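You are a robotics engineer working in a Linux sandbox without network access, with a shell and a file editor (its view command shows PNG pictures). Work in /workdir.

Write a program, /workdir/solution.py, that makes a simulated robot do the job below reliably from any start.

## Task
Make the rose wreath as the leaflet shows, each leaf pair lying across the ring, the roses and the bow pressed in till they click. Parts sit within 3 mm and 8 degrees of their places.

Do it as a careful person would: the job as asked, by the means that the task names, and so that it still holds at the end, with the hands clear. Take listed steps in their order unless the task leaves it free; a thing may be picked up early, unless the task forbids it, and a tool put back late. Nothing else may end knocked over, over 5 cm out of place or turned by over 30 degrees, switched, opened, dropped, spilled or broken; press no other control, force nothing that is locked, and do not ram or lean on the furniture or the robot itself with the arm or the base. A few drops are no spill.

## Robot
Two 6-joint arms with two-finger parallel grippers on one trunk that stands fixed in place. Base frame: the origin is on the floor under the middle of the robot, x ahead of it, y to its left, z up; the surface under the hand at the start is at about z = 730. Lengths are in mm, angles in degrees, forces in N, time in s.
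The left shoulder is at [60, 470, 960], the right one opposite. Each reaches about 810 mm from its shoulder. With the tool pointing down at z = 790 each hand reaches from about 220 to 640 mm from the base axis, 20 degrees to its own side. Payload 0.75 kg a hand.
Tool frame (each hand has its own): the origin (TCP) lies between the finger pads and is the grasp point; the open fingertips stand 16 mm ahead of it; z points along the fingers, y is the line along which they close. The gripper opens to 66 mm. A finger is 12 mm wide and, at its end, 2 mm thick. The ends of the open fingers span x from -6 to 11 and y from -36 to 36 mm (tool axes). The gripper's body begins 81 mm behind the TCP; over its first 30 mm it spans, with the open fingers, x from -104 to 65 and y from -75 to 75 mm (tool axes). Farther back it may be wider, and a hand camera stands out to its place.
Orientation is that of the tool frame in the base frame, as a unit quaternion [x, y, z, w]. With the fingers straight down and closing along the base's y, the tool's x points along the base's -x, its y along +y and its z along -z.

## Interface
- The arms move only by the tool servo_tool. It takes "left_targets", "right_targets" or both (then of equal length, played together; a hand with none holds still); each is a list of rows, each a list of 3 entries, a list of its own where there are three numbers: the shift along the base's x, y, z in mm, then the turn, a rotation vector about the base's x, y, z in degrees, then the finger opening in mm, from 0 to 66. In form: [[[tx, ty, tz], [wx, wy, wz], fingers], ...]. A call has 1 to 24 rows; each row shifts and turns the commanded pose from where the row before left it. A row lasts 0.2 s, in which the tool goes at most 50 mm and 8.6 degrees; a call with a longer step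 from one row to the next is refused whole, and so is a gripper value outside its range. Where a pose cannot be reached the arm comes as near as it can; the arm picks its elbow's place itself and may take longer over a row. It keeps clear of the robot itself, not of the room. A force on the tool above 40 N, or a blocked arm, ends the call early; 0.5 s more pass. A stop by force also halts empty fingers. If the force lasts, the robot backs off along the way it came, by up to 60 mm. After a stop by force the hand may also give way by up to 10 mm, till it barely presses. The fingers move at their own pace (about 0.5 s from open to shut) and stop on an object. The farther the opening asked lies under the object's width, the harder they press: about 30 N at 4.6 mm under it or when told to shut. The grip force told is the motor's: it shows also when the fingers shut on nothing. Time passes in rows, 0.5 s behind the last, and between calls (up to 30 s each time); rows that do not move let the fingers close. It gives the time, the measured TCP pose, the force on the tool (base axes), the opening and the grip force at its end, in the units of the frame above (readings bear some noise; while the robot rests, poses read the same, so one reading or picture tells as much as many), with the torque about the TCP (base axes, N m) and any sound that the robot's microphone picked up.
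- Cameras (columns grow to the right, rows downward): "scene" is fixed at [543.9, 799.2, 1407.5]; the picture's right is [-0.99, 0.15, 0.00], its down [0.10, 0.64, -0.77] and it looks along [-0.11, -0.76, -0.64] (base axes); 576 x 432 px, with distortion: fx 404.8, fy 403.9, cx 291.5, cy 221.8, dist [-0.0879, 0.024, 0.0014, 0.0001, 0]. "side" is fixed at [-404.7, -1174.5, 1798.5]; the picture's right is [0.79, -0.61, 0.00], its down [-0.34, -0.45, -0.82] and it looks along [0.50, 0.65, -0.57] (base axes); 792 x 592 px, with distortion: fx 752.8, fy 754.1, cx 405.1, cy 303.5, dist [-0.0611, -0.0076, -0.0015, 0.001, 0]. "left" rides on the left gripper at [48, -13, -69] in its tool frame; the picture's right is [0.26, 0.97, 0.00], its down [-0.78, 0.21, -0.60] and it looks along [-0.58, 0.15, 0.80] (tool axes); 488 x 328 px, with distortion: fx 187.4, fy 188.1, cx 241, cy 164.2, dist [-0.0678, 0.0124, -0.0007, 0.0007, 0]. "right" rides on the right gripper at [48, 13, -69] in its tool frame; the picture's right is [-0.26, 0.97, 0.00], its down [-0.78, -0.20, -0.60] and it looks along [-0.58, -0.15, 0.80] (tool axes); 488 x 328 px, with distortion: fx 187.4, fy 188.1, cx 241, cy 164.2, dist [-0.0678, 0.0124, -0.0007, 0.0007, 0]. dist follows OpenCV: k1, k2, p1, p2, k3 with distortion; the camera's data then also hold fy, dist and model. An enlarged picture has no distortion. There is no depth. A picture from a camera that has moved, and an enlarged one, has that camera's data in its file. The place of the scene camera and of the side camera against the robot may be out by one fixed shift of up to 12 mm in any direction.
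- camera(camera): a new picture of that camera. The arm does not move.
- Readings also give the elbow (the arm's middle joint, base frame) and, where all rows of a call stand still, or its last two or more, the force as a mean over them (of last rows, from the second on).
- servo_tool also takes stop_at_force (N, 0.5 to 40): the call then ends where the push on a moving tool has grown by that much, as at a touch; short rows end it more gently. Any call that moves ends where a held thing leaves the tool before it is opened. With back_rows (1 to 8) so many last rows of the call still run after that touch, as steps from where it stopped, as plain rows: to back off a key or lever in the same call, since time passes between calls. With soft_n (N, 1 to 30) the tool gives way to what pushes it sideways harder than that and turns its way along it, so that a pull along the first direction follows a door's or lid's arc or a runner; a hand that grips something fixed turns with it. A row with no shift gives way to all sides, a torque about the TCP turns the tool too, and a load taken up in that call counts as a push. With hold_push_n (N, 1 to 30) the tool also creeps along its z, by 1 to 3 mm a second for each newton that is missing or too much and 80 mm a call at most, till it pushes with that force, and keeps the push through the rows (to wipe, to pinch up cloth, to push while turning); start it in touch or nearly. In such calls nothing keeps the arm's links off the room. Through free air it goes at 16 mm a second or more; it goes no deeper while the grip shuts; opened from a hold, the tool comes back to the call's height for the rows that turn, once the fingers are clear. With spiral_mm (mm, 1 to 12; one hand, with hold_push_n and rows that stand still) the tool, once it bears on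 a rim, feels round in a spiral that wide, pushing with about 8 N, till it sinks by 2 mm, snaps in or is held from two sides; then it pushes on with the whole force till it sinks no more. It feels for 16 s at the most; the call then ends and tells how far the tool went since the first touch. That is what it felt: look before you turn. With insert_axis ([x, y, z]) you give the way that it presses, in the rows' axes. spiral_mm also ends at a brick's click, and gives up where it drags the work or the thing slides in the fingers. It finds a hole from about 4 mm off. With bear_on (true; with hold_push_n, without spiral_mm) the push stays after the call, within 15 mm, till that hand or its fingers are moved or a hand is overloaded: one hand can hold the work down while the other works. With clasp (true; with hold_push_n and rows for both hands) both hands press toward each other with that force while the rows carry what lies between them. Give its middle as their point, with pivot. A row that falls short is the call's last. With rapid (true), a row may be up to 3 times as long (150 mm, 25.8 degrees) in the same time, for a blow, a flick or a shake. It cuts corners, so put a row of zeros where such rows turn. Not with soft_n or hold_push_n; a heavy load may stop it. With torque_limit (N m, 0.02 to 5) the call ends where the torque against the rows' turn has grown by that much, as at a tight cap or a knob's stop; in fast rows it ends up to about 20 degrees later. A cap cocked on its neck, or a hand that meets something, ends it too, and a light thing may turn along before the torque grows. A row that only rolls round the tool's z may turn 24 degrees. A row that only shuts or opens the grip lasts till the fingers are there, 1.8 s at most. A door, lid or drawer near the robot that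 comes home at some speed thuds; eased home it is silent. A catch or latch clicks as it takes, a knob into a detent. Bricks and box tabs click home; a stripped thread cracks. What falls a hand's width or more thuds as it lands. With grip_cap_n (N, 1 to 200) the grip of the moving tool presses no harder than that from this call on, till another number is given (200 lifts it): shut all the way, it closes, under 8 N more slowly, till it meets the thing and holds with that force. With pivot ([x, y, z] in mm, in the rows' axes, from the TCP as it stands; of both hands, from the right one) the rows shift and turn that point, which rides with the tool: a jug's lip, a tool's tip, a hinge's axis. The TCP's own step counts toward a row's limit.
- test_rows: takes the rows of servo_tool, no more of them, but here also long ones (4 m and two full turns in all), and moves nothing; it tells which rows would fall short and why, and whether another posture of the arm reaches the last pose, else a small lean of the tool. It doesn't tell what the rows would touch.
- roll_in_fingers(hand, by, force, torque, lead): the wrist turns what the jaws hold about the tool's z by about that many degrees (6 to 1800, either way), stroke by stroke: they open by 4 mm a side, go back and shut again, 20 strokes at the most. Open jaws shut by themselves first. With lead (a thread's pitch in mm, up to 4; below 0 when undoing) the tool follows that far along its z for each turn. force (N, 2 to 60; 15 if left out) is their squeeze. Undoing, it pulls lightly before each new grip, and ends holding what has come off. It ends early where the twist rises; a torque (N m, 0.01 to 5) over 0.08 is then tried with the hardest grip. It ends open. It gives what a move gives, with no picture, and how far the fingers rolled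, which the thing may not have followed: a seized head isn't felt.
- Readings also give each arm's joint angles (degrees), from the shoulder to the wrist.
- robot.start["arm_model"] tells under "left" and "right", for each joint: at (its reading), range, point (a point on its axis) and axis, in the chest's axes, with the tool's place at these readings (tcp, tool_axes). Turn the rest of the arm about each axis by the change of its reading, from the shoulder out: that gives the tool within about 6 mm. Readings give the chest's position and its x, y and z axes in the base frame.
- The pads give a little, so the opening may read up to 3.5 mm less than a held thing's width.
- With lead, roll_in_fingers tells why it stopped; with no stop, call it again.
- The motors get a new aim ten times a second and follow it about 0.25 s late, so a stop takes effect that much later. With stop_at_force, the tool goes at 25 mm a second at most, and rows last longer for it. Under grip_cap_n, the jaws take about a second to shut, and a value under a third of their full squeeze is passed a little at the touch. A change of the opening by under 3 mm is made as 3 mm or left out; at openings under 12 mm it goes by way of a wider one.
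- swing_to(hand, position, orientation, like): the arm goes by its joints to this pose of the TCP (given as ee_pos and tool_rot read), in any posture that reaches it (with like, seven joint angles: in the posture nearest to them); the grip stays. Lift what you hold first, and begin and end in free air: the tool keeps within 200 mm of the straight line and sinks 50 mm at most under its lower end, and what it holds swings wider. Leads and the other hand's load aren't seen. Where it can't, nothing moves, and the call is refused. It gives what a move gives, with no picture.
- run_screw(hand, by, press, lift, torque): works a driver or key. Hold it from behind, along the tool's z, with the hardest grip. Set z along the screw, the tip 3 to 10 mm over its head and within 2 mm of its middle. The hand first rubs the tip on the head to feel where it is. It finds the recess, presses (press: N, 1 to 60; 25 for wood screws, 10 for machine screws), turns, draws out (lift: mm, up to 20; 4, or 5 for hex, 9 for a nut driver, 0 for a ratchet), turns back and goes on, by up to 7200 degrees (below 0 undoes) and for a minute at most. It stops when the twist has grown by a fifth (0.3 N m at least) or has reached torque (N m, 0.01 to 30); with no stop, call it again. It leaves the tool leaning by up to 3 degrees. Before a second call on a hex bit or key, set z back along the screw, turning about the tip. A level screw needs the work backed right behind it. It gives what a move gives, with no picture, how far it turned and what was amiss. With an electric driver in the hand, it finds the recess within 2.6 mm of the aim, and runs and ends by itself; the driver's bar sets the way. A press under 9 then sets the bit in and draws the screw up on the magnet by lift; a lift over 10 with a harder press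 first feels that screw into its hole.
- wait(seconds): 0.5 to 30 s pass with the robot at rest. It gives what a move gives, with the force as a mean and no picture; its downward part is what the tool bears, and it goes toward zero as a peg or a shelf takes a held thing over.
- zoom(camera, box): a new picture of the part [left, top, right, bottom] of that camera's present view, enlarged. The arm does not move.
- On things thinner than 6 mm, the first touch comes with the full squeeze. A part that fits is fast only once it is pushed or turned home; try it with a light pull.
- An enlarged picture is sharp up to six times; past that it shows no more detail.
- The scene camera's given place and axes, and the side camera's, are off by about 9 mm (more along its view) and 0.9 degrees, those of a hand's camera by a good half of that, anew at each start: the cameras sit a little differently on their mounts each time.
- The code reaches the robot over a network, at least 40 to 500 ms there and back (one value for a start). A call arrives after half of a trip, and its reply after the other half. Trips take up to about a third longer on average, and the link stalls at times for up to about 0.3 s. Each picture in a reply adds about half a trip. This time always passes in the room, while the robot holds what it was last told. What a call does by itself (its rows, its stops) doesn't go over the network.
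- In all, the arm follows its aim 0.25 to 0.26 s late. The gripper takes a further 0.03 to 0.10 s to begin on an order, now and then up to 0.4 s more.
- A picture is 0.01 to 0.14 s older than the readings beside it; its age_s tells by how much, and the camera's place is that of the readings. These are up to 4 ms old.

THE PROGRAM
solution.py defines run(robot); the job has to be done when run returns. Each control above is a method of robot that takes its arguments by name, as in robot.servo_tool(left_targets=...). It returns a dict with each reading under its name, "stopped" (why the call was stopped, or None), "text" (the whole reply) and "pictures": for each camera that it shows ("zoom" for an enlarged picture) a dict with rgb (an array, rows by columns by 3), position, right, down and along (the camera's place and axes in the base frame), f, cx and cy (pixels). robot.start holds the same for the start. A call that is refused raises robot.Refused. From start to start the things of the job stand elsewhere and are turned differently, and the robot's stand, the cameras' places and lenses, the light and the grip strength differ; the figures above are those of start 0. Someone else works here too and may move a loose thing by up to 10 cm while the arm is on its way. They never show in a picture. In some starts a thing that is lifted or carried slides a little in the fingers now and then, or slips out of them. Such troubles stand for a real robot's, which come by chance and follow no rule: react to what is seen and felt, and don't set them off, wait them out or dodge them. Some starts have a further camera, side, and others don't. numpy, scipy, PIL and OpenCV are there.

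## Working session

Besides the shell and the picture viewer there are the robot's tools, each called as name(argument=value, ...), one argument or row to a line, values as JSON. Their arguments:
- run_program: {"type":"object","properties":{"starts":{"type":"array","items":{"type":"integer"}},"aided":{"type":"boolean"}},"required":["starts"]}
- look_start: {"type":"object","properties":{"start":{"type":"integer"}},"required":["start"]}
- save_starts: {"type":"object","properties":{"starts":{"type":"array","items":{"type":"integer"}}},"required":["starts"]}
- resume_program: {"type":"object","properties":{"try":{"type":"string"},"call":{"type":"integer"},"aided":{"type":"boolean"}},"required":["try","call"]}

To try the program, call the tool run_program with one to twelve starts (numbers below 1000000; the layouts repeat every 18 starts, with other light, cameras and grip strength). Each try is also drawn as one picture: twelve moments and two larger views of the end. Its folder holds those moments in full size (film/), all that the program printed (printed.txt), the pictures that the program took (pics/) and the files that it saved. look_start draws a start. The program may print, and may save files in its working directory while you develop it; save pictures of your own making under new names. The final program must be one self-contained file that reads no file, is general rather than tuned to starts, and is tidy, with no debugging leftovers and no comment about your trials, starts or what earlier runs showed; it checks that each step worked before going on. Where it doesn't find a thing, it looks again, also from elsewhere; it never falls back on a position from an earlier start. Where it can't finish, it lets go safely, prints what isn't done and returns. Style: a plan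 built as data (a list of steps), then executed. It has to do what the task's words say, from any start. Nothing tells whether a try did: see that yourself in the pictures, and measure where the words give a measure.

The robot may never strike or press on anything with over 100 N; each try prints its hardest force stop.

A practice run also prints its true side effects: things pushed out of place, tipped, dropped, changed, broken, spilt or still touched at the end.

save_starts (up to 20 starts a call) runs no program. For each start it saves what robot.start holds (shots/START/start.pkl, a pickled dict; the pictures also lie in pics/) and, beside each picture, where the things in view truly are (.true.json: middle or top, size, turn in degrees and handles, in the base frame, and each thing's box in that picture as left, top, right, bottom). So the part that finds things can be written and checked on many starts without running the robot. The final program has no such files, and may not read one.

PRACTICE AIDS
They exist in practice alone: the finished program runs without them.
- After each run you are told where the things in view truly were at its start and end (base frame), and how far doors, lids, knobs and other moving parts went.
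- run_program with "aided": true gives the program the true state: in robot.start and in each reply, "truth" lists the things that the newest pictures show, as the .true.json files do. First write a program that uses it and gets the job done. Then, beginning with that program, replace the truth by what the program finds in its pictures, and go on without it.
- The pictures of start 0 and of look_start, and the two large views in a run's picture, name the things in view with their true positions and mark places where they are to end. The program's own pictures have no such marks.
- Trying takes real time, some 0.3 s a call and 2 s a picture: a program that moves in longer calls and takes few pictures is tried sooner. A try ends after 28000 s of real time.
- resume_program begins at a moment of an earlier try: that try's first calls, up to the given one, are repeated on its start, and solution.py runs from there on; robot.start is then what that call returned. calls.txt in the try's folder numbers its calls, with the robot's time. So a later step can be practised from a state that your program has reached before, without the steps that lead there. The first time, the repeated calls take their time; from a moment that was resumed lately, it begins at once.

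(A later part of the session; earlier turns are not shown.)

View /workdir/runs/033_start35/film.png

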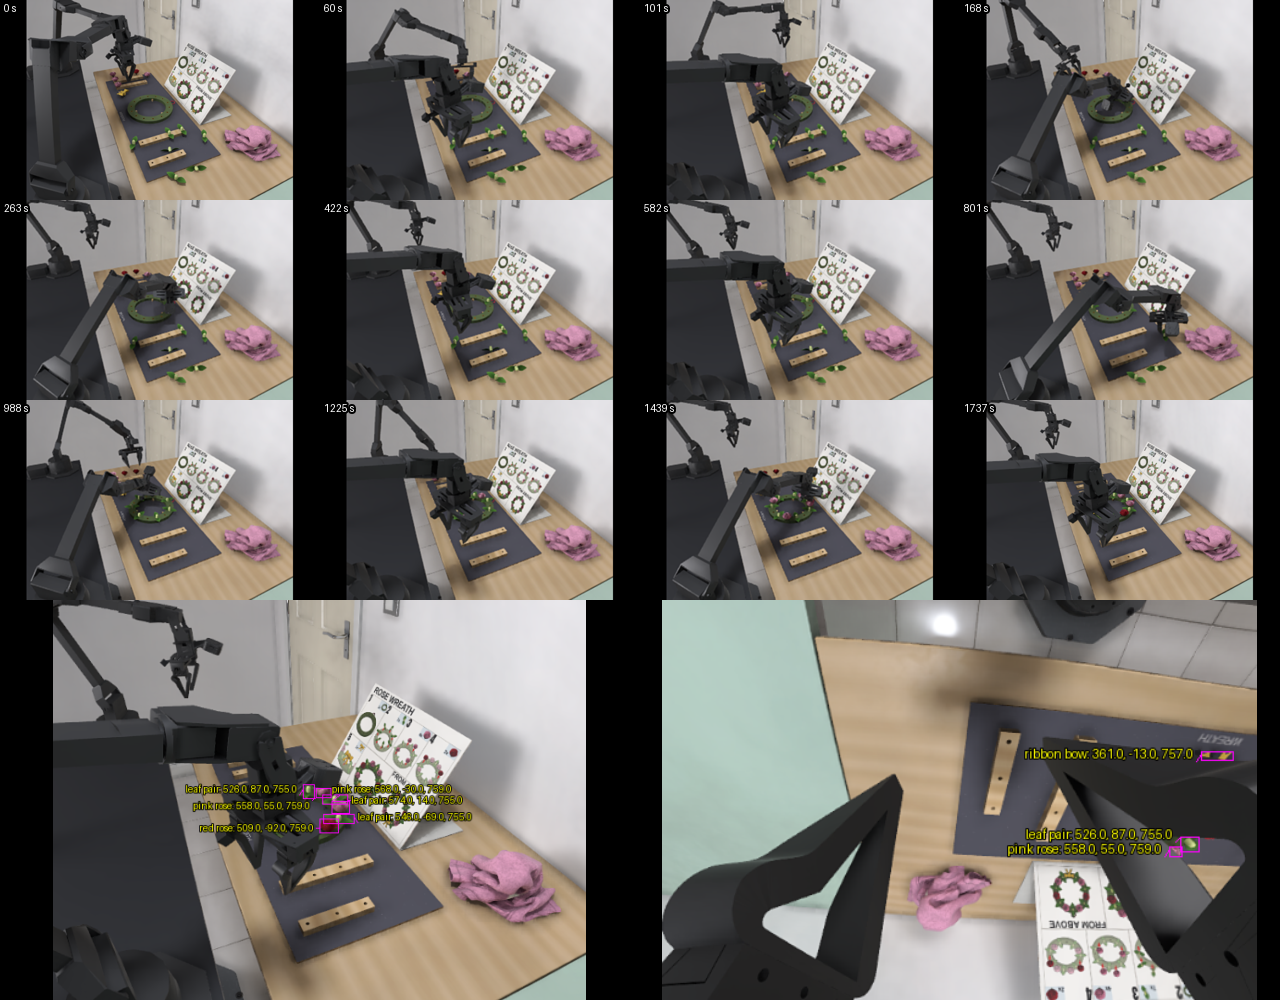

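```bash
cd /workdir; awk '/#12[0-9] /{f=1} f{print} /#262 /{exit}' runs/033_start35/log.txt | cut -c1-230 | sed -E 's/ +/ /g' | head -130
```

```text
 #121 refine 0.93 d [-0.7 0.3 -1.1] tip [553.3 9.1 738.8] c [553.3 9.1 755.3] yaw 4.1 tilt 0.1 TRUE leaf [553.8 9.9 755. ] yaw -176.0 tilt 0
 #127 settle 3.0 calls 1 [-2.3 0.2 -0.4]
 #128 refine 0.79 d [ 0.4 0.2 -0.4] tip [553.6 9.3 738.4] c [553.6 9.4 754.9] yaw 3.9 tilt 0.2 TRUE leaf [553.8 9.9 755. ] yaw -176.0 tilt 0
 #130 settle 2.0 calls 2 [0.6 0.7 1.7]
 #135 settle 1.5 calls 5 [-1.4 -0.6 -2.3]
 #137 sight f 0.11 0.13 0.08 0.14 0.15 0.14 g 6.5 sq 0.00 dheld [0. 0. 0.] [0. 0. 0.] off [0. 0. 0.] tip [553.2 8.4 738.5] c [553.2 8.5 755. ] yaw 3.9 tilt 0.2 TRUE leaf [554.8 8.9 756. ] yaw -142.0 tilt 1
 setback: the leaf pair is not in the fingers as it should be
 #145 track [0. 0. 0.] 0.0
 #160 survey [('leaf', [298.0, -205.0], 0.93), ('leaf', [388.0, -415.0], 0.92), ('leaf', [424.0, -287.0], 0.78), ('leaf', [477.0, -398.0], 0.24), ('leaf', [520.0, -214.0], 0.91), ('leaf', [556.0, 11.0], 0.83), ('leaf', [593.0, -2
 #164 recognise 0.90 tip [553.3 9.5 739.3] c [553.4 9.4 755.8] yaw 37.7 tilt 0.5 TRUE leaf [553.8 9.9 755. ] yaw -142.0 tilt 0
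 #167 refine 0.84 d [ 0.2 0. -0.2] tip [553.6 9.4 739.1] c [553.6 9.4 755.6] yaw 37.8 tilt 0.1 TRUE leaf [553.8 9.9 755. ] yaw -142.0 tilt 0
 #173 settle 3.0 calls 2 [ 0. -0.4 -1.5]
 #174 refine 0.92 d [-0.2 -0.8 -0.5] tip [553.4 8.5 738.6] c [553.4 8.5 755.1] yaw 37.7 tilt 0.2 TRUE leaf [553.8 9.9 755. ] yaw -142.0 tilt 0
 #175 settle 2.0 calls 1 [ 0.5 -1.2 -1.2]
 #176 settle 1.5 calls 1 [-0. 0.9 -0. ]
 #178 sight f 0.86 g 6.5 sq 0.01 dheld [ 1.6 -0. 0.8] [-0.8 -0.4 0.6] off [0. 0. 0.] tip [553.7 9.2 739.3] c [553.6 9.3 755.8] yaw 36.8 tilt 0.6 TRUE leaf [553.8 9.9 756. ] yaw -143.0 tilt 1
 #200 twist -37.8 sink 0.0 [555.6 12.7 741.7] F [-0.8 1.4 -2. ]
 #204 refine 0.27 d [ 1.8 3. -0.8] tip [557.6 16.1 740.9] c [557.9 16.2 757.4] yaw 0.1 tilt 1.0 TRUE leaf [558.8 16.9 755. ] yaw -135.0 tilt 0
 setback: the leaf pair is not in hole 0
 #210 track [0. 0. 0.] 0.0
 #223 survey [('leaf', [303.0, -203.0], 0.89), ('leaf', [387.0, -418.0], 0.94), ('leaf', [429.0, -291.0], 0.26), ('leaf', [479.0, -407.0], 0.21), ('leaf', [525.0, -210.0], 0.9), ('leaf', [556.0, 9.0], 0.73), ('leaf', [596.0, -285
 #227 recognise 0.88 tip [557.8 17.2 739.5] c [557.8 17.1 756. ] yaw 45.3 tilt 0.4 TRUE leaf [558.8 16.9 755. ] yaw -135.0 tilt 0
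 #230 refine 0.82 d [ 0.4 -0. -0.5] tip [558.1 17. 739. ] c [558.2 17. 755.5] yaw 44.5 tilt 0.3 TRUE leaf [558.8 16.9 755. ] yaw -135.0 tilt 0
 #235 settle 3.0 calls 1 [0.6 0.4 1.7]
 #236 refine 0.84 d [-0.4 -0.5 -0.5] tip [557.8 16.4 738.5] c [557.8 16.6 755. ] yaw 44.5 tilt 0.6 TRUE leaf [558.8 16.9 755. ] yaw -135.0 tilt 0
 #237 settle 2.0 calls 1 [ 0.8 1.4 -1. ]
 #238 settle 1.5 calls 1 [0.9 0.8 0.1]
 #240 sight f 0.62 g 6.5 sq 0.05 dheld [-0.6 1.5 0.1] [-0.8 0.3 0.5] off [0. 0. 0.] tip [556.7 16.7 739.1] c [556.9 16.8 755.6] yaw 44.8 tilt 1.0 TRUE leaf [557.8 18.9 756. ] yaw -135.0 tilt 0
 #248 twist -41.6 sink 0.0 [556. 22.3 740.1] F [-4.7 -5.2 1.5]
 #252 refine 0.86 d [ 0.2 3.2 -1.2] tip [556.2 24.9 738.9] c [556.3 24.8 755.4] yaw 1.2 tilt 0.6 TRUE leaf [555.8 24.9 755. ] yaw -178.0 tilt 0
 setback: the leaf pair is not in hole 0
 #257 track [4. 2.9 0. ] 5.9
 #272 survey [('leaf', [304.0, -203.0], 0.93), ('leaf', [387.0, -412.0], 0.93), ('leaf', [425.0, -281.0], 0.79), ('leaf', [469.0, -389.0], 0.28), ('leaf', [527.0, -213.0], 1.01), ('leaf', [557.0, 27.0], 0.71), ('leaf', [598.0, -2
 #276 recognise 0.89 tip [555.7 25.2 739.5] c [555.7 24.9 756. ] yaw 1.5 tilt 1.0 TRUE leaf [555.8 24.9 755. ] yaw -178.0 tilt 0
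 #279 refine 0.87 d [ 0.3 -0. -0.6] tip [556.1 25.1 739. ] c [556.1 24.9 755.5] yaw 1.6 tilt 0.7 TRUE leaf [555.8 24.9 755. ] yaw -178.0 tilt 0
 #284 settle 3.0 calls 1 [ 0.7 0.4 -0.2]
 #285 refine 0.92 d [-0.6 -0.2 0.3] tip [555.5 24.9 739.3] c [555.4 24.7 755.8] yaw 1.7 tilt 0.7 TRUE leaf [555.8 24.9 755. ] yaw -178.0 tilt 0
 #287 settle 2.0 calls 2 [-0.4 0.9 -1.7]
 #288 settle 1.5 calls 1 [ 0.4 0.6 -0.2]
 #290 sight f 0.86 g 6.5 sq 0.01 dheld [ 0.2 -1. 0.9] [ 0.6 -0.1 -0.1] off [0. 0. 0.] tip [555.9 25. 740.2] c [555.8 24.7 756.7] yaw 2.1 tilt 1.1 TRUE leaf [556.8 24.9 756. ] yaw -179.0 tilt 1
 #291 twist 4.3 sink 0.0 [555.9 25.9 738.7] F [-6. 6.1 2.5]
 #295 refine 0.91 d [-0.2 -1.6 0.8] tip [555.8 24.2 739.5] c [555.8 23.9 756. ] yaw 3.9 tilt 1.2 TRUE leaf [556.8 23.9 755. ] yaw -176.0 tilt 0
set leaf pair 2 of 7
 #304 recognise 0.95 tip [ 523.2 -212.3 738.4] c [ 523.2 -212.3 754.9] yaw 90.1 tilt 0.1 TRUE leaf [ 523.8 -211.1 755. ] yaw -90.0 tilt 0
 #304 route 3.33 right hole 4 spin -210 pitch -35 h 25.5 roll 0 picklean 35 margins 20 7 [424.7 108.5 739. ] tilt 0 w 13 
 #308 settle 3.0 calls 2 [ 0.5 -0.6 -2. ]
 #309 refine 0.93 d [-0.4 -0.1 -0.3] tip [ 522.8 -212.4 738.1] c [ 522.8 -212.4 754.6] yaw 90.1 tilt 0.1 TRUE leaf [ 523.8 -211.1 755. ] yaw -90.0 tilt 0
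 #310 settle 2.0 calls 1 [-0.8 -0. -0.8]
 #311 settle 1.5 calls 1 [-0.3 0.3 0.2]
 #315 sight f 0.89 0.89 g 6.5 sq 0.01 dheld [1.8 0.7 1.6] [ 0.5 0.3 -0.2] off [0. 0. 0.] tip [ 523.5 -209.1 794.9] c [ 523.5 -209.3 811.4] yaw 91.5 tilt 0.8 TRUE leaf [ 523.8 -208.1 813. ] yaw -89.0 tilt 0
 #318 sight f 0.84 g 6.5 sq 0.00 dheld [-0.2 -0.1 0.2] [ 0.1 -0.3 0.3] off [0. 0. 0.] tip [424.3 107.1 788.8] c [424.4 107.2 805.3] yaw 108.9 tilt 0.5 TRUE leaf [424.8 107.9 806. ] yaw -71.0 tilt 1
 #318 lookout [-320.2 139.3 154.6] margin 12
 #320 bring 11 rel [-0.2 1.5 12.2]
 #321 eyelet moved [ 4.2 -0.2 0. ]
 #322 sight f 0.86 g 6.5 sq 0.00 dheld [ 0.1 0.3 -0.2] [-0.6 -0.2 -0.7] off [0.7 1. 1.5] rel [-3.7 1.4 13.9] rot [-0.8 -0.6 0.2] F [-4. -4.7 1.7] [424.8 108.9 781. ] yaw -71.0 tilt 1
 #323 bring 6 rel [1.2 0.5 6. ]
 #324 bring -4.5 rel [2. 2. 0.5]
 #326 sight f 0.83 g 6.5 sq 0.01 dheld [ 0.1 -0. -1.1] [-0. -1. 0.1] off [0.7 1.1 1.4] rel [1.6 0.8 1.6] rot [-1.5 -1. -0.4] F [-2.1 -2.6 4. ] [429.8 108.9 768. ] yaw -72.0 tilt 2
 #327 bring 7 rel [1.6 0.4 7.9]
 #328 eyelet moved [ 0.4 -0.5 0. ]
 #329 sight f 0.85 g 6.5 sq 0.00 dheld [0. 0. 0.4] [ 0.3 0.5 -0.4] off [1.6 0.4 1. ] rel [ 1. -0.2 8.2] rot [-1. -1.7 0.2] F [ 5.6 6.3 -2.4] [427.8 107.9 775. ] yaw -71.0 tilt 2
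 #330 bring -4.5 rel [0.5 1.2 0.1]
 #332 sight f 0.86 g 6.5 sq 0.00 dheld [-0.6 -0.2 -0.9] [ 0.5 -2.2 0.1] off [1.8 0.4 1.4] rel [-0.9 -0.6 1.3] rot [-2.5 -0.8 0.2] F [-1.2 -0.4 4.6] [426.8 107.9 768. ] yaw -71.0 tilt 3
 #333 bring 7 rel [ 1.3 -1.5 5.6]
 #334 eyelet moved [ 0.3 -0. 0. ]
 #335 sight f 0.87 g 6.5 sq -0.00 dheld [-0.2 0.1 -0.1] [ 0.6 -0.8 -0.9] off [2.9 0.2 1.1] rel [ 0.9 -2.6 6.1] rot [-1.3 0. 0.5] F [ 2.9 3.3 -1.9] [427.8 105.9 774. ] yaw -71.0 tilt 1
 #336 bring 6 rel [0.1 0.2 5.1]
 #337 bring -4.5 rel [2.1 2.7 0.6]
 #339 sight f 0.82 g 6.5 sq 0.00 dheld [ 0.1 0.1 -0.1] [ 0.3 0.4 -0.4] off [2.8 0.1 0.9] rel [1.7 1.6 0.8] rot [-0.2 -0.2 0.6] F [-1.9 -3.1 2.6] [428.8 109.9 768. ] yaw -71.0 tilt 0
 #340 bring 7 rel [-0.2 0.9 8.3]
 #341 eyelet moved [-0.5 0.7 0. ]
 #342 sight f 0.85 g 6.5 sq 0.00 dheld [ 0. 0.2 -0.5] [-0.4 -0.5 -0.2] off [ 3.4 0. -0. ] rel [ 0.1 -0.3 8.2] rot [-0.6 -0.9 0.4] F [ 6.4 5.8 -2.4] [425.8 108.9 776. ] yaw -71.0 tilt 1
 #343 bring -4.5 rel [ 0.7 0.7 -0.4]
 #345 sight f 0.86 g 6.5 sq 0.01 dheld [-1. -0.1 0.2] [ 0.4 -2. -1. ] off [ 3.6 -0. 0.9] rel [ 0.5 -2.1 -0.2] rot [-2. -0.8 1.2] F [-3.8 -3.3 7.4] [425.8 106.9 768. ] yaw -70.0 tilt 3
 #346 bring 7 rel [ 2.2 -1. 5.6]
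 #347 eyelet moved [ 0.4 -0.1 0. ]
 #348 sight f 0.85 g 6.5 sq 0.00 dheld [-1.8 0.3 1.2] [ 4.4 -0.3 -5.6] off [3. 0.8 0.7] rel [ 1.7 -2.5 3.1] rot [-0.8 -0.3 6.9] F [ 4.3 6. -3.7] [427.8 105.9 771. ] yaw -63.0 tilt 0
 #349 bring 6 rel [ 0.4 -0.7 5.2]
 #350 bring -4.5 rel [-0.9 -0.8 -4.8]
 #352 sight f 0.81 g 6.5 sq 0.01 dheld [ 0.2 -0.2 0.3] [ 1. 0.8 -0.1] off [3. 0.4 1.1] rel [-3.2 -1.1 -4.9] rot [0.7 0.6 0.5] F [-1.6 -2.8 0.6] [423.8 106.9 763. ] yaw -70.0 tilt 1
 #353 twist 0.0 sink 4.6 [425.8 107.6 742.3] F [0. 0.9 2.5]
 #357 refine 0.93 d [-3. -1.4 0.8] tip [423.3 106.8 738.7] c [423.4 106.6 755.2] yaw 109.4 tilt 0.6 TRUE leaf [423.8 106.9 755. ] yaw -71.0 tilt 0
set leaf pair 3 of 7
 #366 recognise 0.87 tip [ 302.9 -204.1 736. ] c [ 302.3 -203.7 752.5] yaw -122.8 tilt 2.6 TRUE leaf [ 302.8 -203.1 752. ] yaw 57.0 tilt 0
 #366 route 1.99 right hole 12 spin -255 pitch -14 h 27.5 roll 0 picklean 12 margins 41 9 [526.9 -57.6 739. ] tilt 0 w 13 
 #369 settle 3.0 calls 1 [ 0.6 -0.3 1.2]
 #370 refine 0.84 d [0.5 0.1 0.1] tip [ 303.1 -203.6 736.1] c [ 302.7 -203.5 752.6] yaw -123.0 tilt 1.4 TRUE leaf [ 302.8 -203.1 752. ] yaw 57.0 tilt 0
 #371 settle 2.0 calls 1 [-0.2 -0.2 -0.2]
 #372 settle 1.5 calls 1 [-0.7 0.6 0.4]
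 #376 sight f 0.74 0.73 g 6.5 sq 0.04 dheld [1.5 0.4 0.8] [-0.8 3. 0.3] off [0. 0. 0.] tip [ 300.8 -203.6 792.1] c [ 301.2 -203.8 808.6] yaw -123.4 tilt 1.6 TRUE leaf [ 301.8 -204.1 808. ] yaw 57.0 tilt 3
 #380 sight f 0.74 g 6.5 sq 0.03 dheld [-0.2 -0.1 -0.3] [-0.2 -1.4 -0.3] off [0. 0. 0.] tip [524.5 -60.9 789.9] c [524.5 -60.7 806.4] yaw 134.2 tilt 0.9 TRUE leaf [524.8 -60.1 806. ] yaw -45.0 tilt 2
 #380 lookout [-296.4 64.3 134.2] margin 36
 #382 bring 11 rel [-1.6 -0.8 7.4]
 #383 eyelet moved [ 3.2 -0.4 0. ]
 #384 sight f 0.87 g 6.5 sq 0.03 dheld [-0.1 0. -0.3] [-0.2 -0.6 -0.2] off [0. 1. 0.2] rel [-4.9 -0.3 8.2] rot [-1.6 0.4 0.1] F [-4.7 -3.3 1.6] [525.8 -58.1 776. ] yaw -45.0 tilt 2
 #385 bring 6 rel [-2.6 -0.6 1.6]
 #386 bring -4.5 rel [-0.4 1.3 -4.4]
 #388 sight f 0.80 g 6.5 sq 0.04 dheld [0.1 0. 0. ] [-0.3 -0.1 -0.2] off [-0. 1. 0.1] rel [-0.2 0.6 -4.3] rot [-2.2 0.6 0.2] F [-5.7 -2.8 1.6] [530.8 -57.1 763. ] yaw -45.0 tilt 2
 #389 twist 0.0 sink 5.2 [529.2 -56.8 739.9] F [2.1 4. 3.8]
 #393 refine 0.91 d [0.2 1.7 0.1] tip [530.4 -57.2 739. ] c [530.3 -57.3 755.5] yaw 134.6 tilt 0.3 TRUE leaf [530.8 -57.1 755. ] yaw -45.0 tilt 0
set leaf pair 4 of 7
 #402 recognise 0.79 tip [ 422.9 -308.4 736.8] c [ 426.5 -294.1 744.1] yaw 165.7 tilt 63.7 TRUE leaf [ 427.8 -293.1 745. ] yaw -14.0 tilt 65
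 #402 route 3.25 right hole 6 spin -90 pitch 30 h 27.5 roll 0 picklean 34 margins 18 19 [362.7 47.7 739. ] tilt 0 w 13 
 #405 settle 3.0 calls 1 [-0.2 0.8 1. ]
 #406 refine 0.90 d [ 0.4 0.5 -2.1] tip [ 423.1 -308.3 735.5] c [ 426.8 -293.7 742.2] yaw 165.7 tilt 66.4 TRUE leaf [ 427.8 -293.1 745. ] yaw -14.0 tilt 65
 #407 settle 2.0 calls 1 [-1.1 0.1 -0.3]
 #408 settle 1.5 calls 1 [-0.3 -0.1 -0.7]
 #412 sight f 0.85 0.85 g 6.1 sq 0.00 dheld [ 2.2 -0.7 0.4] [ 0.5 -1.6 0.4] off [0. 0. 0.] tip [ 422.9 -312.5 791.6] c [ 426.5 -298. 798.6] yaw 165.6 tilt 64.9 TRUE leaf [ 427.8 -298.1 800. ] yaw -14.0 tilt 65
 #416 sight f 0.74 g 6.1 sq -0.00 dheld [-0.4 -0.1 0.2] [ 0.5 -1.3 0.2] off [0. 0. 0.] tip [358.4 44.1 773.5] c [358.4 44.1 790. ] yaw 160.1 tilt 0.3 TRUE leaf [358.8 43.9 790. ] yaw -19.0 tilt 1
 #416 lookout [-137.1 270.5 134.2] margin 14
 #418 bring 11 rel [-1.8 -1.7 5.4]
 #419 eyelet moved [ 2.4 -4.8 0. ]
 #420 sight f 0.79 g 6.1 sq -0.00 dheld [ 0.4 0.2 -0.2] [-1. 1.1 -0.7] off [0.6 0.1 0.9] rel [-4. 2.1 6.4] rot [-0.9 0.9 1.1] F [-4.4 -3.9 0.9] [360.8 44.9 774. ] yaw -18.0 tilt 1
 #421 bring 6 rel [-0.9 1. 4.4]
 #422 bring -4.5 rel [-1. 0.6 -4.9]
 #424 sight f 0.75 g 6.1 sq -0.01 dheld [0.1 0. 0. ] [ 0.1 0.1 -0.2] off [0.8 0.2 0.9] rel [-0.9 -0.5 -4.9] rot [-1.1 1.1 1.1] F [-1. -1.7 1.1] [363.8 42.9 763. ] yaw -19.0 tilt 2
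 #425 twist 0.0 sink 4.6 [364.4 43.1 742.6] F [-0.9 0.5 1.8]
 #429 refine 0.82 d [-0.8 0.1 0.9] tip [363.4 42.6 738.9] c [363.5 42.8 755.4] yaw 161.7 tilt 0.5 TRUE leaf [363.8 42.9 755. ] yaw -18.0 tilt 0
set leaf pair 5 of 7
 #437 recognise 0.95 tip [ 595.4 -285.3 735. ] c [ 595.3 -285.3 751.5] yaw 62.3 tilt 0.4 TRUE leaf [ 596.8 -284.1 752. ] yaw 62.0 tilt 0
 #437 route 0.16 right hole 10 spin -180 pitch -6 h 24.5 roll 0 picklean 6 margins 13 20 [444.7 -85.5 739. ] tilt 0 w 13 
 #440 settle 3.0 calls 1 [-2.2 -1.7 -0.1]
 #441 refine 0.94 d [-0.3 -0.1 0.2] tip [ 595.1 -285.4 735.2] c [ 595. -285.4 751.7] yaw 62.4 tilt 0.3 TRUE leaf [ 596.8 -284.1 752. ] yaw 62.0 tilt 0
 #445 settle 2.0 calls 4 [-0.1 -0.5 -0.2]
 #446 settle 1.5 calls 1 [1.2 0.2 0.4]
 #450 sight f 0.87 0.86 g 6.5 sq 0.00 dheld [2.6 1.2 0.9] [-0.2 0.4 -0.1] off [0. 0. 0.] tip [ 597.3 -284.2 789.8] c [ 597.1 -284.2 806.3] yaw 63.0 tilt 0.7 TRUE leaf [ 598.8 -283.1 807. ] yaw 63.0 tilt 1
 #454 sight f 0.86 g 6.5 sq 0.01 dheld [ 0.2 -0. -0.3] [0.1 0.1 0.1] off [0. 0. 0.] tip [444.4 -88. 786.9] c [444.5 -88. 803.4] yaw 83.0 tilt 0.4 TRUE leaf [444.8 -87.1 803. ] yaw 83.0 tilt 1
 #454 lookout [-251.3 169.8 134.2] margin 19
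 #456 bring 11 rel [-1.3 1. 10. ]
 #457 eyelet moved [ 6.7 -2.9 0. ]
```

```bash
cd /workdir; for s in 18:823 27:702 29:309; do d=runs/033_start${s%:*}; n=${s#*:}; echo == $s; grep -B14 "#$n move stopped" $d/log.txt | cut -c1-250 | sed -E 's/ +/ /g'; done
```

```text
== 18:823
 #790 bear 20 at [484.2 108.7 776.3] aim [482.5 107.5] F [ 0.1 -0.7 17.3] 
 #791 bear 0 at [485. 110.4 778.6] aim [484.8 108.3] F [-7.3 6. 0.8] 
 #793 PRESS True left lean 3 TRUE red [483.8 109.1 759. ] yaw 88.0 tilt 0
 #794 refine 0.89 d [-0.6 1.4 -0.9] tip [483.3 109. 739.4] c [482.9 109.5 758.9] yaw 161.9 tilt 1.3 TRUE red [483.8 109.1 759. ] yaw 88.0 tilt 0
set red rose 2 of 2
 #801 recognise 0.93 tip [394.7 458.8 728.2] c [395.1 459.3 747.7] yaw 37.8 tilt 0.5 TRUE red [394.8 459.1 750. ] yaw 36.0 tilt 0
 #801 route 5.36 left hole 11 spin -144 pitch 44 h 27.0 roll 0 picklean 44 margins 20 5 [485. -86.4 739. ] tilt 0 w 44 
 #804 settle 3.0 calls 1 [-0.8 1.3 0.9]
 #805 refine 0.70 d [-0.2 0. 0.7] tip [394.2 458.8 728.9] c [394.8 459.3 748.3] yaw 38.6 tilt 0.1 TRUE red [394.8 459.1 750. ] yaw 36.0 tilt 0
 #808 settle 2.0 calls 3 [ 1.1 -0.2 0.3]
 #813 settle 1.5 calls 5 [-1.4 0. -0.7]
 #817 sight f 0.70 0.71 g 30.9 sq 0.01 dheld [-0.3 -3. 2.8] [ 0.2 -0.5 0.5] off [0. 0. 0.] tip [390.7 458. 784.7] c [391.6 458.8 804.2] yaw 38.1 tilt 1.1 TRUE red [391.8 459.1 806. ] yaw 35.0 tilt 1
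 #822 sight f 0.24 0.32 0.24 0.31 0.23 0.45 g 25.2 sq -0.03 dheld [-10.6 4.7 6. ] [-11.7 -20.3 4. ] off [0. 0. 0.] tip [495.3 -92.2 793. ] c [488.1 -88.7 810.7] yaw 94.1 tilt 23.2 TRUE red [489.8 -82.9 812. ] yaw 98.0 tilt 35
 #822 lookout [-283.5 -107.8 134.2] margin 15
 #823 move stopped left out of reach
== 27:702
 #685 sight f 0.59 0.61 0.60 0.60 0.59 0.59 g 42.6 sq -0.02 dheld [ 0. 0. -0.5] [-0.1 1. 0.2] off [ 0.3 0.2 -0.4] rel [-7.9 -3.6 5.1] rot [ 0.6 1.7 -1.5] F [ 2.7 -4.8 -5.1] [553.4 -25.3 776. ] yaw 16.0 tilt 2
 #687 bring 6 rel [0.1 0.4 4.4]
 #688 bring -4.5 rel [-1.6 -1.1 -1. ]
 #690 sight f 0.57 0.59 0.59 0.58 0.58 0.58 g 42.6 sq -0.03 dheld [-0.4 0.1 0.2] [-0.8 0.3 -0.9] off [-1. 0.5 -0.5] rel [-1.7 -0.5 -0.1] rot [-0.2 0.5 0.9] F [-1. 3.5 4.2] [559.4 -22.3 771. ] yaw 17.0 tilt 1
 #691 bring 7 rel [-1.5 0.3 6.1]
 #692 eyelet moved [-0.6 -0.2 0. ]
 #693 sight f 0.58 0.58 0.59 0.60 0.58 0.58 g 42.6 sq -0.03 dheld [ 0.2 -0.1 0.1] [-0.5 -0.3 -0.3] off [-0.7 -0.2 -0. ] rel [-0.9 0.6 7.1] rot [-0.3 0.3 1.1] F [ 2.2 -4.7 -4.9] [559.4 -20.3 778. ] yaw 17.0 tilt 0
 #694 bring -4.5 rel [-0.7 -2.5 -0.6]
 #696 sight f 0.58 0.59 0.59 0.58 0.59 0.57 g 42.6 sq -0.02 dheld [ 0.9 0. -2.8] [1. 4.9 0.6] off [-0.7 -0.4 -0.5] rel [-1.2 1. 0.4] rot [ 3.2 3. -0. ] F [-3.3 3.5 5.4] [560.4 -21.3 772. ] yaw 17.0 tilt 5
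 #697 bring 7 rel [0.2 0.9 4. ]
 #698 eyelet moved [-0.2 -0. 0. ]
 #699 sight f 0.58 0.58 0.58 0.58 0.58 0.57 g 42.6 sq -0.02 dheld [-0. 0.1 0.5] [2.2 0.4 1. ] off [-1.2 0.3 0.4] rel [-0.3 1. 5.8] rot [ 0.8 0.8 -2.2] F [ 5.8 -5. -3.3] [560.4 -20.3 777. ] yaw 17.0 tilt 1
 #700 bring -4.5 rel [ 0.2 -1.5 -0.7]
 #702 sight f 0.57 0.56 0.59 0.57 0.59 0.58 g 42.7 sq -0.01 dheld [ 0.7 -0. -2.8] [0.8 3. 0.2] off [-0.3 -0.2 -0.4] rel [0.5 1. 0.1] rot [ 2.9 2.3 -3.1] F [-5.1 3.6 5.6] [561.4 -22.3 772. ] yaw 16.0 tilt 5
 #702 move stopped left out of reach
== 29:309
 #278 twist 0.0 sink 5.1 [383. -58.9 743.3] F [-3.1 -2.6 1. ]
 #282 refine 0.93 d [-0.8 1. 0. ] tip [381.7 -58.2 739.2] c [381.7 -58.2 755.7] yaw -102.2 tilt 0.1 TRUE leaf [381.8 -58.6 755. ] yaw 78.0 tilt 0
set leaf pair 6 of 7
 #290 recognise 0.95 tip [ 419.2 -335.6 735.8] c [ 419.3 -335.6 752.3] yaw -5.8 tilt 0.1 TRUE leaf [ 418.8 -335.6 752. ] yaw 174.0 tilt 0
 #290 route 4.32 right hole None spin 0 pitch -22 h 24.5 roll 0 picklean 22 margins 26 12 [404.8 40.4 736. ] tilt 0 w 13 
 #293 settle 3.0 calls 1 [-0.9 0. -0.3]
 #294 refine 0.94 d [0.5 0. 0.1] tip [ 419.7 -335.4 735.9] c [ 419.7 -335.5 752.4] yaw -5.7 tilt 0.3 TRUE leaf [ 418.8 -335.6 752. ] yaw 174.0 tilt 0
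 #295 settle 2.0 calls 1 [-0.3 -1.3 -0.4]
 #296 settle 1.5 calls 1 [-0.4 -0.9 0.6]
 #300 sight f 0.85 0.86 g 7.0 sq 0.01 dheld [ 0.1 -0.6 1. ] [ 0.2 -0.8 0.2] off [0. 0. 0.] tip [ 419.3 -335.1 790.8] c [ 419.3 -335. 807.3] yaw -6.1 tilt 0.4 TRUE leaf [ 418.8 -334.6 808. ] yaw 174.0 tilt 0
 #305 sight f 0.85 g 7.0 sq 0.01 dheld [-1.1 0.8 -0.2] [-3.7 -4.7 7.5] off [0. 0. 0.] tip [403.1 40.9 788.8] c [404.1 41.8 805.2] yaw -147.9 tilt 4.6 TRUE leaf [403.8 42.4 805. ] yaw 28.0 tilt 1
 #305 lookout [-78.5 292.9 134.2] margin 30
 #307 bring 10 rel [-0.2 -1.8 13.4]
 #309 sight f 0.90 g 7.0 sq 0.02 dheld [ 1. -0.2 1.3] [-1.4 5.7 2.2] off [ 1.4 0.8 -0. ] rel [ 1.7 0.6 12.7] rot [ 4. -4.2 -3. ] F [0.7 1.5 2. ] [403.8 39.4 765. ] yaw 35.0 tilt 6
 #309 move stopped right out of reach
```

```bash
cd /workdir; cat dev/turns.py; python3 dev/turns.py runs/033_start* 2>&1 | tail -40
```

```text
import sys,re,glob
for d in sys.argv[1:]:
    L=open(d+'/log.txt').read().split('\n'); route=''
    for i,l in enumerate(L):
        if ' route ' in l: route=l
        if ' twist ' in l:
            nxt=[m for m in L[i+1:i+4] if 'refine' in m]
            h=re.search(r'hole (\w+) spin (\S+) pitch (\S+) h (\S+)',route)
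            if nxt and ('leaf' in nxt[0] or 'ribb' in nxt[0]) and h and h[1]!='None':
                y=float(re.findall(r'yaw (\S+)',nxt[0])[-1]); e=(y-int(h[1])*360/14-(90 if 'ribb' in nxt[0] else 0)+90)%180-90
                if abs(e)>3 or 'sink 0.0' in l: print(d[5:],l.split()[0],'hole',h[1],'spin %d'%((float(h[2])+90)%180-90),'pitch',h[3],'h',h[4],' '.join(l.split()[1:5]),'-> err %.0f'%e)
033_start18 #183 hole 4 spin -30 pitch -35 h 25.5 twist 0.0 sink 4.7 -> err -6
033_start18 #201 hole 4 spin -30 pitch -35 h 25.5 twist 5.2 sink 0.0 -> err 1
033_start18 #1036 hole 7 spin 0 pitch 2 h 31.0 twist 11.1 sink 0.0 -> err 52
033_start21 #261 hole 6 spin -75 pitch -14 h 27.5 twist 0.0 sink 0.0 -> err -7
033_start21 #279 hole 6 spin -75 pitch -14 h 27.5 twist 10.2 sink 0.0 -> err 3
033_start27 #114 hole 0 spin 30 pitch -35 h 25.5 twist -2.6 sink 3.3 -> err 4
033_start27 #148 hole 4 spin -30 pitch -35 h 25.5 twist 1.9 sink 3.3 -> err -5
033_start27 #164 hole 4 spin -30 pitch -35 h 25.5 twist 3.8 sink 0.0 -> err 1
033_start27 #269 hole 6 spin 30 pitch -22 h 25.5 twist -2.3 sink 0.0 -> err 3
033_start27 #452 hole 2 spin -75 pitch 24 h 28.5 twist -9.0 sink 0.0 -> err -45
033_start29 #106 hole 0 spin 30 pitch -35 h 25.5 twist 0.0 sink 3.0 -> err 19
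033_start29 #124 hole 0 spin 30 pitch -35 h 25.5 twist -19.1 sink 0.0 -> err 0
033_start35 #117 hole 0 spin 30 pitch -35 h 25.5 twist 0.0 sink 3.7 -> err 4
033_start35 #200 hole 0 spin 30 pitch -35 h 25.5 twist -37.8 sink 0.0 -> err 45
033_start35 #248 hole 0 spin 30 pitch -35 h 25.5 twist -41.6 sink 0.0 -> err 2
033_start35 #291 hole 0 spin 30 pitch -35 h 25.5 twist 4.3 sink 0.0 -> err 4
033_start35 #353 hole 4 spin -30 pitch -35 h 25.5 twist 0.0 sink 4.6 -> err 6
033_start35 #389 hole 12 spin -75 pitch -14 h 27.5 twist 0.0 sink 5.2 -> err 6
033_start35 #425 hole 6 spin -90 pitch 30 h 27.5 twist 0.0 sink 4.6 -> err 8
033_start35 #479 hole 10 spin 0 pitch -6 h 24.5 twist 0.0 sink 4.2 -> err 5
033_start35 #521 hole 8 spin -90 pitch -35 h 26.5 twist 0.0 sink 2.3 -> err 6
033_start35 #602 hole 2 spin -15 pitch 48 h 24.5 twist 0.0 sink 3.4 -> err 6
033_start35 #1011 hole 7 spin 0 pitch -6 h 32.0 twist 0.0 sink 3.5 -> err 6
```

```bash
cd /workdir; for s in 18:650:663 26:372:383 29:340:362 29:845:865 32:380:395; do IFS=: read a b c <<< "$s"; echo == $s; awk -v b=$b -v c=$c '{n=$1; sub("#","",n); if(n+0>=b && n+0<=c) f=1; if(n+0>c) exit} f{print}' runs/033_start$a/log.txt | cut -c1-230 | sed -E 's/ +/ /g'; done
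```

```text
== 18:650:663
 #650 settle 1.5 calls 5 [-1.4 -0.5 -1.5]
 setback: the pink rose got away from the closing fingers
 #663 track [0. 0. 0.] 0.0
== 26:372:383
 #373 settle 1.5 calls 3 [ 0.9 -0.7 0.7]
 setback: the leaf pair got away from the closing fingers
 #383 track [0. 0. 0.] 0.0
== 29:340:362
 #344 recognise 0.91 tip [274.7 -90.8 737. ] c [ 265.4 -102.5 743.7] yaw -38.6 tilt 65.9 TRUE leaf [ 264.8 -102.6 745. ] yaw 142.0 tilt 65
 #344 route 12.10 right hole None spin 75 pitch -70 h 29.5 roll 0 picklean 15 margins 31 4 [421.3 30.8 737.9] tilt 65 w 13 
 #347 settle 3.0 calls 1 [ 1. -1. -0.4]
 #348 refine 0.87 d [ 0.4 -0. 0.6] tip [275.2 -90.7 737.7] c [ 265.8 -102.6 744.3] yaw -38.5 tilt 66.4 TRUE leaf [ 264.8 -102.6 745. ] yaw 142.0 tilt 65
 #350 settle 2.0 calls 2 [-0.4 0.2 -0.9]
 #351 settle 1.5 calls 1 [ 0.5 -0.1 1.1]
 #355 sight f 0.00 0.00 0.00 0.00 0.00 0.00 0.00 g 6.7 sq 0.00 dheld [0. 0. 0.] [0. 0. 0.] off [0. 0. 0.] tip [274.6 -89.9 794.5] c [ 265.3 -101.8 801.1] yaw -38.3 tilt 66.4 TRUE leaf [ 264.8 -100.6 802. ] yaw 143.0 tilt 64
 setback: the leaf pair is not in the fingers as it should be
 #362 TOPPLED g 6.7
== 29:845:865
 #847 refine 0.41 d [-10.9 -3.1 2.1] tip [422.2 132.7 744.9] c [420.4 132.9 764.3] yaw -163.4 tilt 3.3 TRUE red [426.8 127.4 764. ] yaw -170.0 tilt 57
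 #852 settle 3.0 calls 1 [ 0.5 -0.5 -0.1]
 #853 refine 0.37 d [ 2.7 -4.2 -0.6] tip [424.6 128.6 744.3] c [423. 128.7 763.7] yaw -164.7 tilt 2.7 TRUE red [426.8 127.4 764. ] yaw -170.0 tilt 57
 setback: the red rose is no longer where it was set
 #865 track [0. 0. 0.] 0.0
== 32:380:395
 #380 twist -2.5 sink 2.1 [610.6 49.6 740.4] F [-7.8 4.1 1.4]
 #384 refine 0.79 d [ 0.3 -0.4 -0.6] tip [610.4 47.6 738.5] c [610.4 47.4 755. ] yaw 178.5 tilt 1.0 TRUE leaf [609.5 47.6 755. ] yaw 178.0 tilt 0
set leaf pair 7 of 7
 #391 recognise 0.15 tip [ 470.3 -413.4 738.1] c [ 465.3 -397.9 735.5] yaw -167.1 tilt 99.3 TRUE leaf [ 406.5 -413.4 742. ] yaw 16.0 tilt 122
 setback: there is no leaf pair where one was expected
 #395 track [0. 0. 0.] 0.0
```

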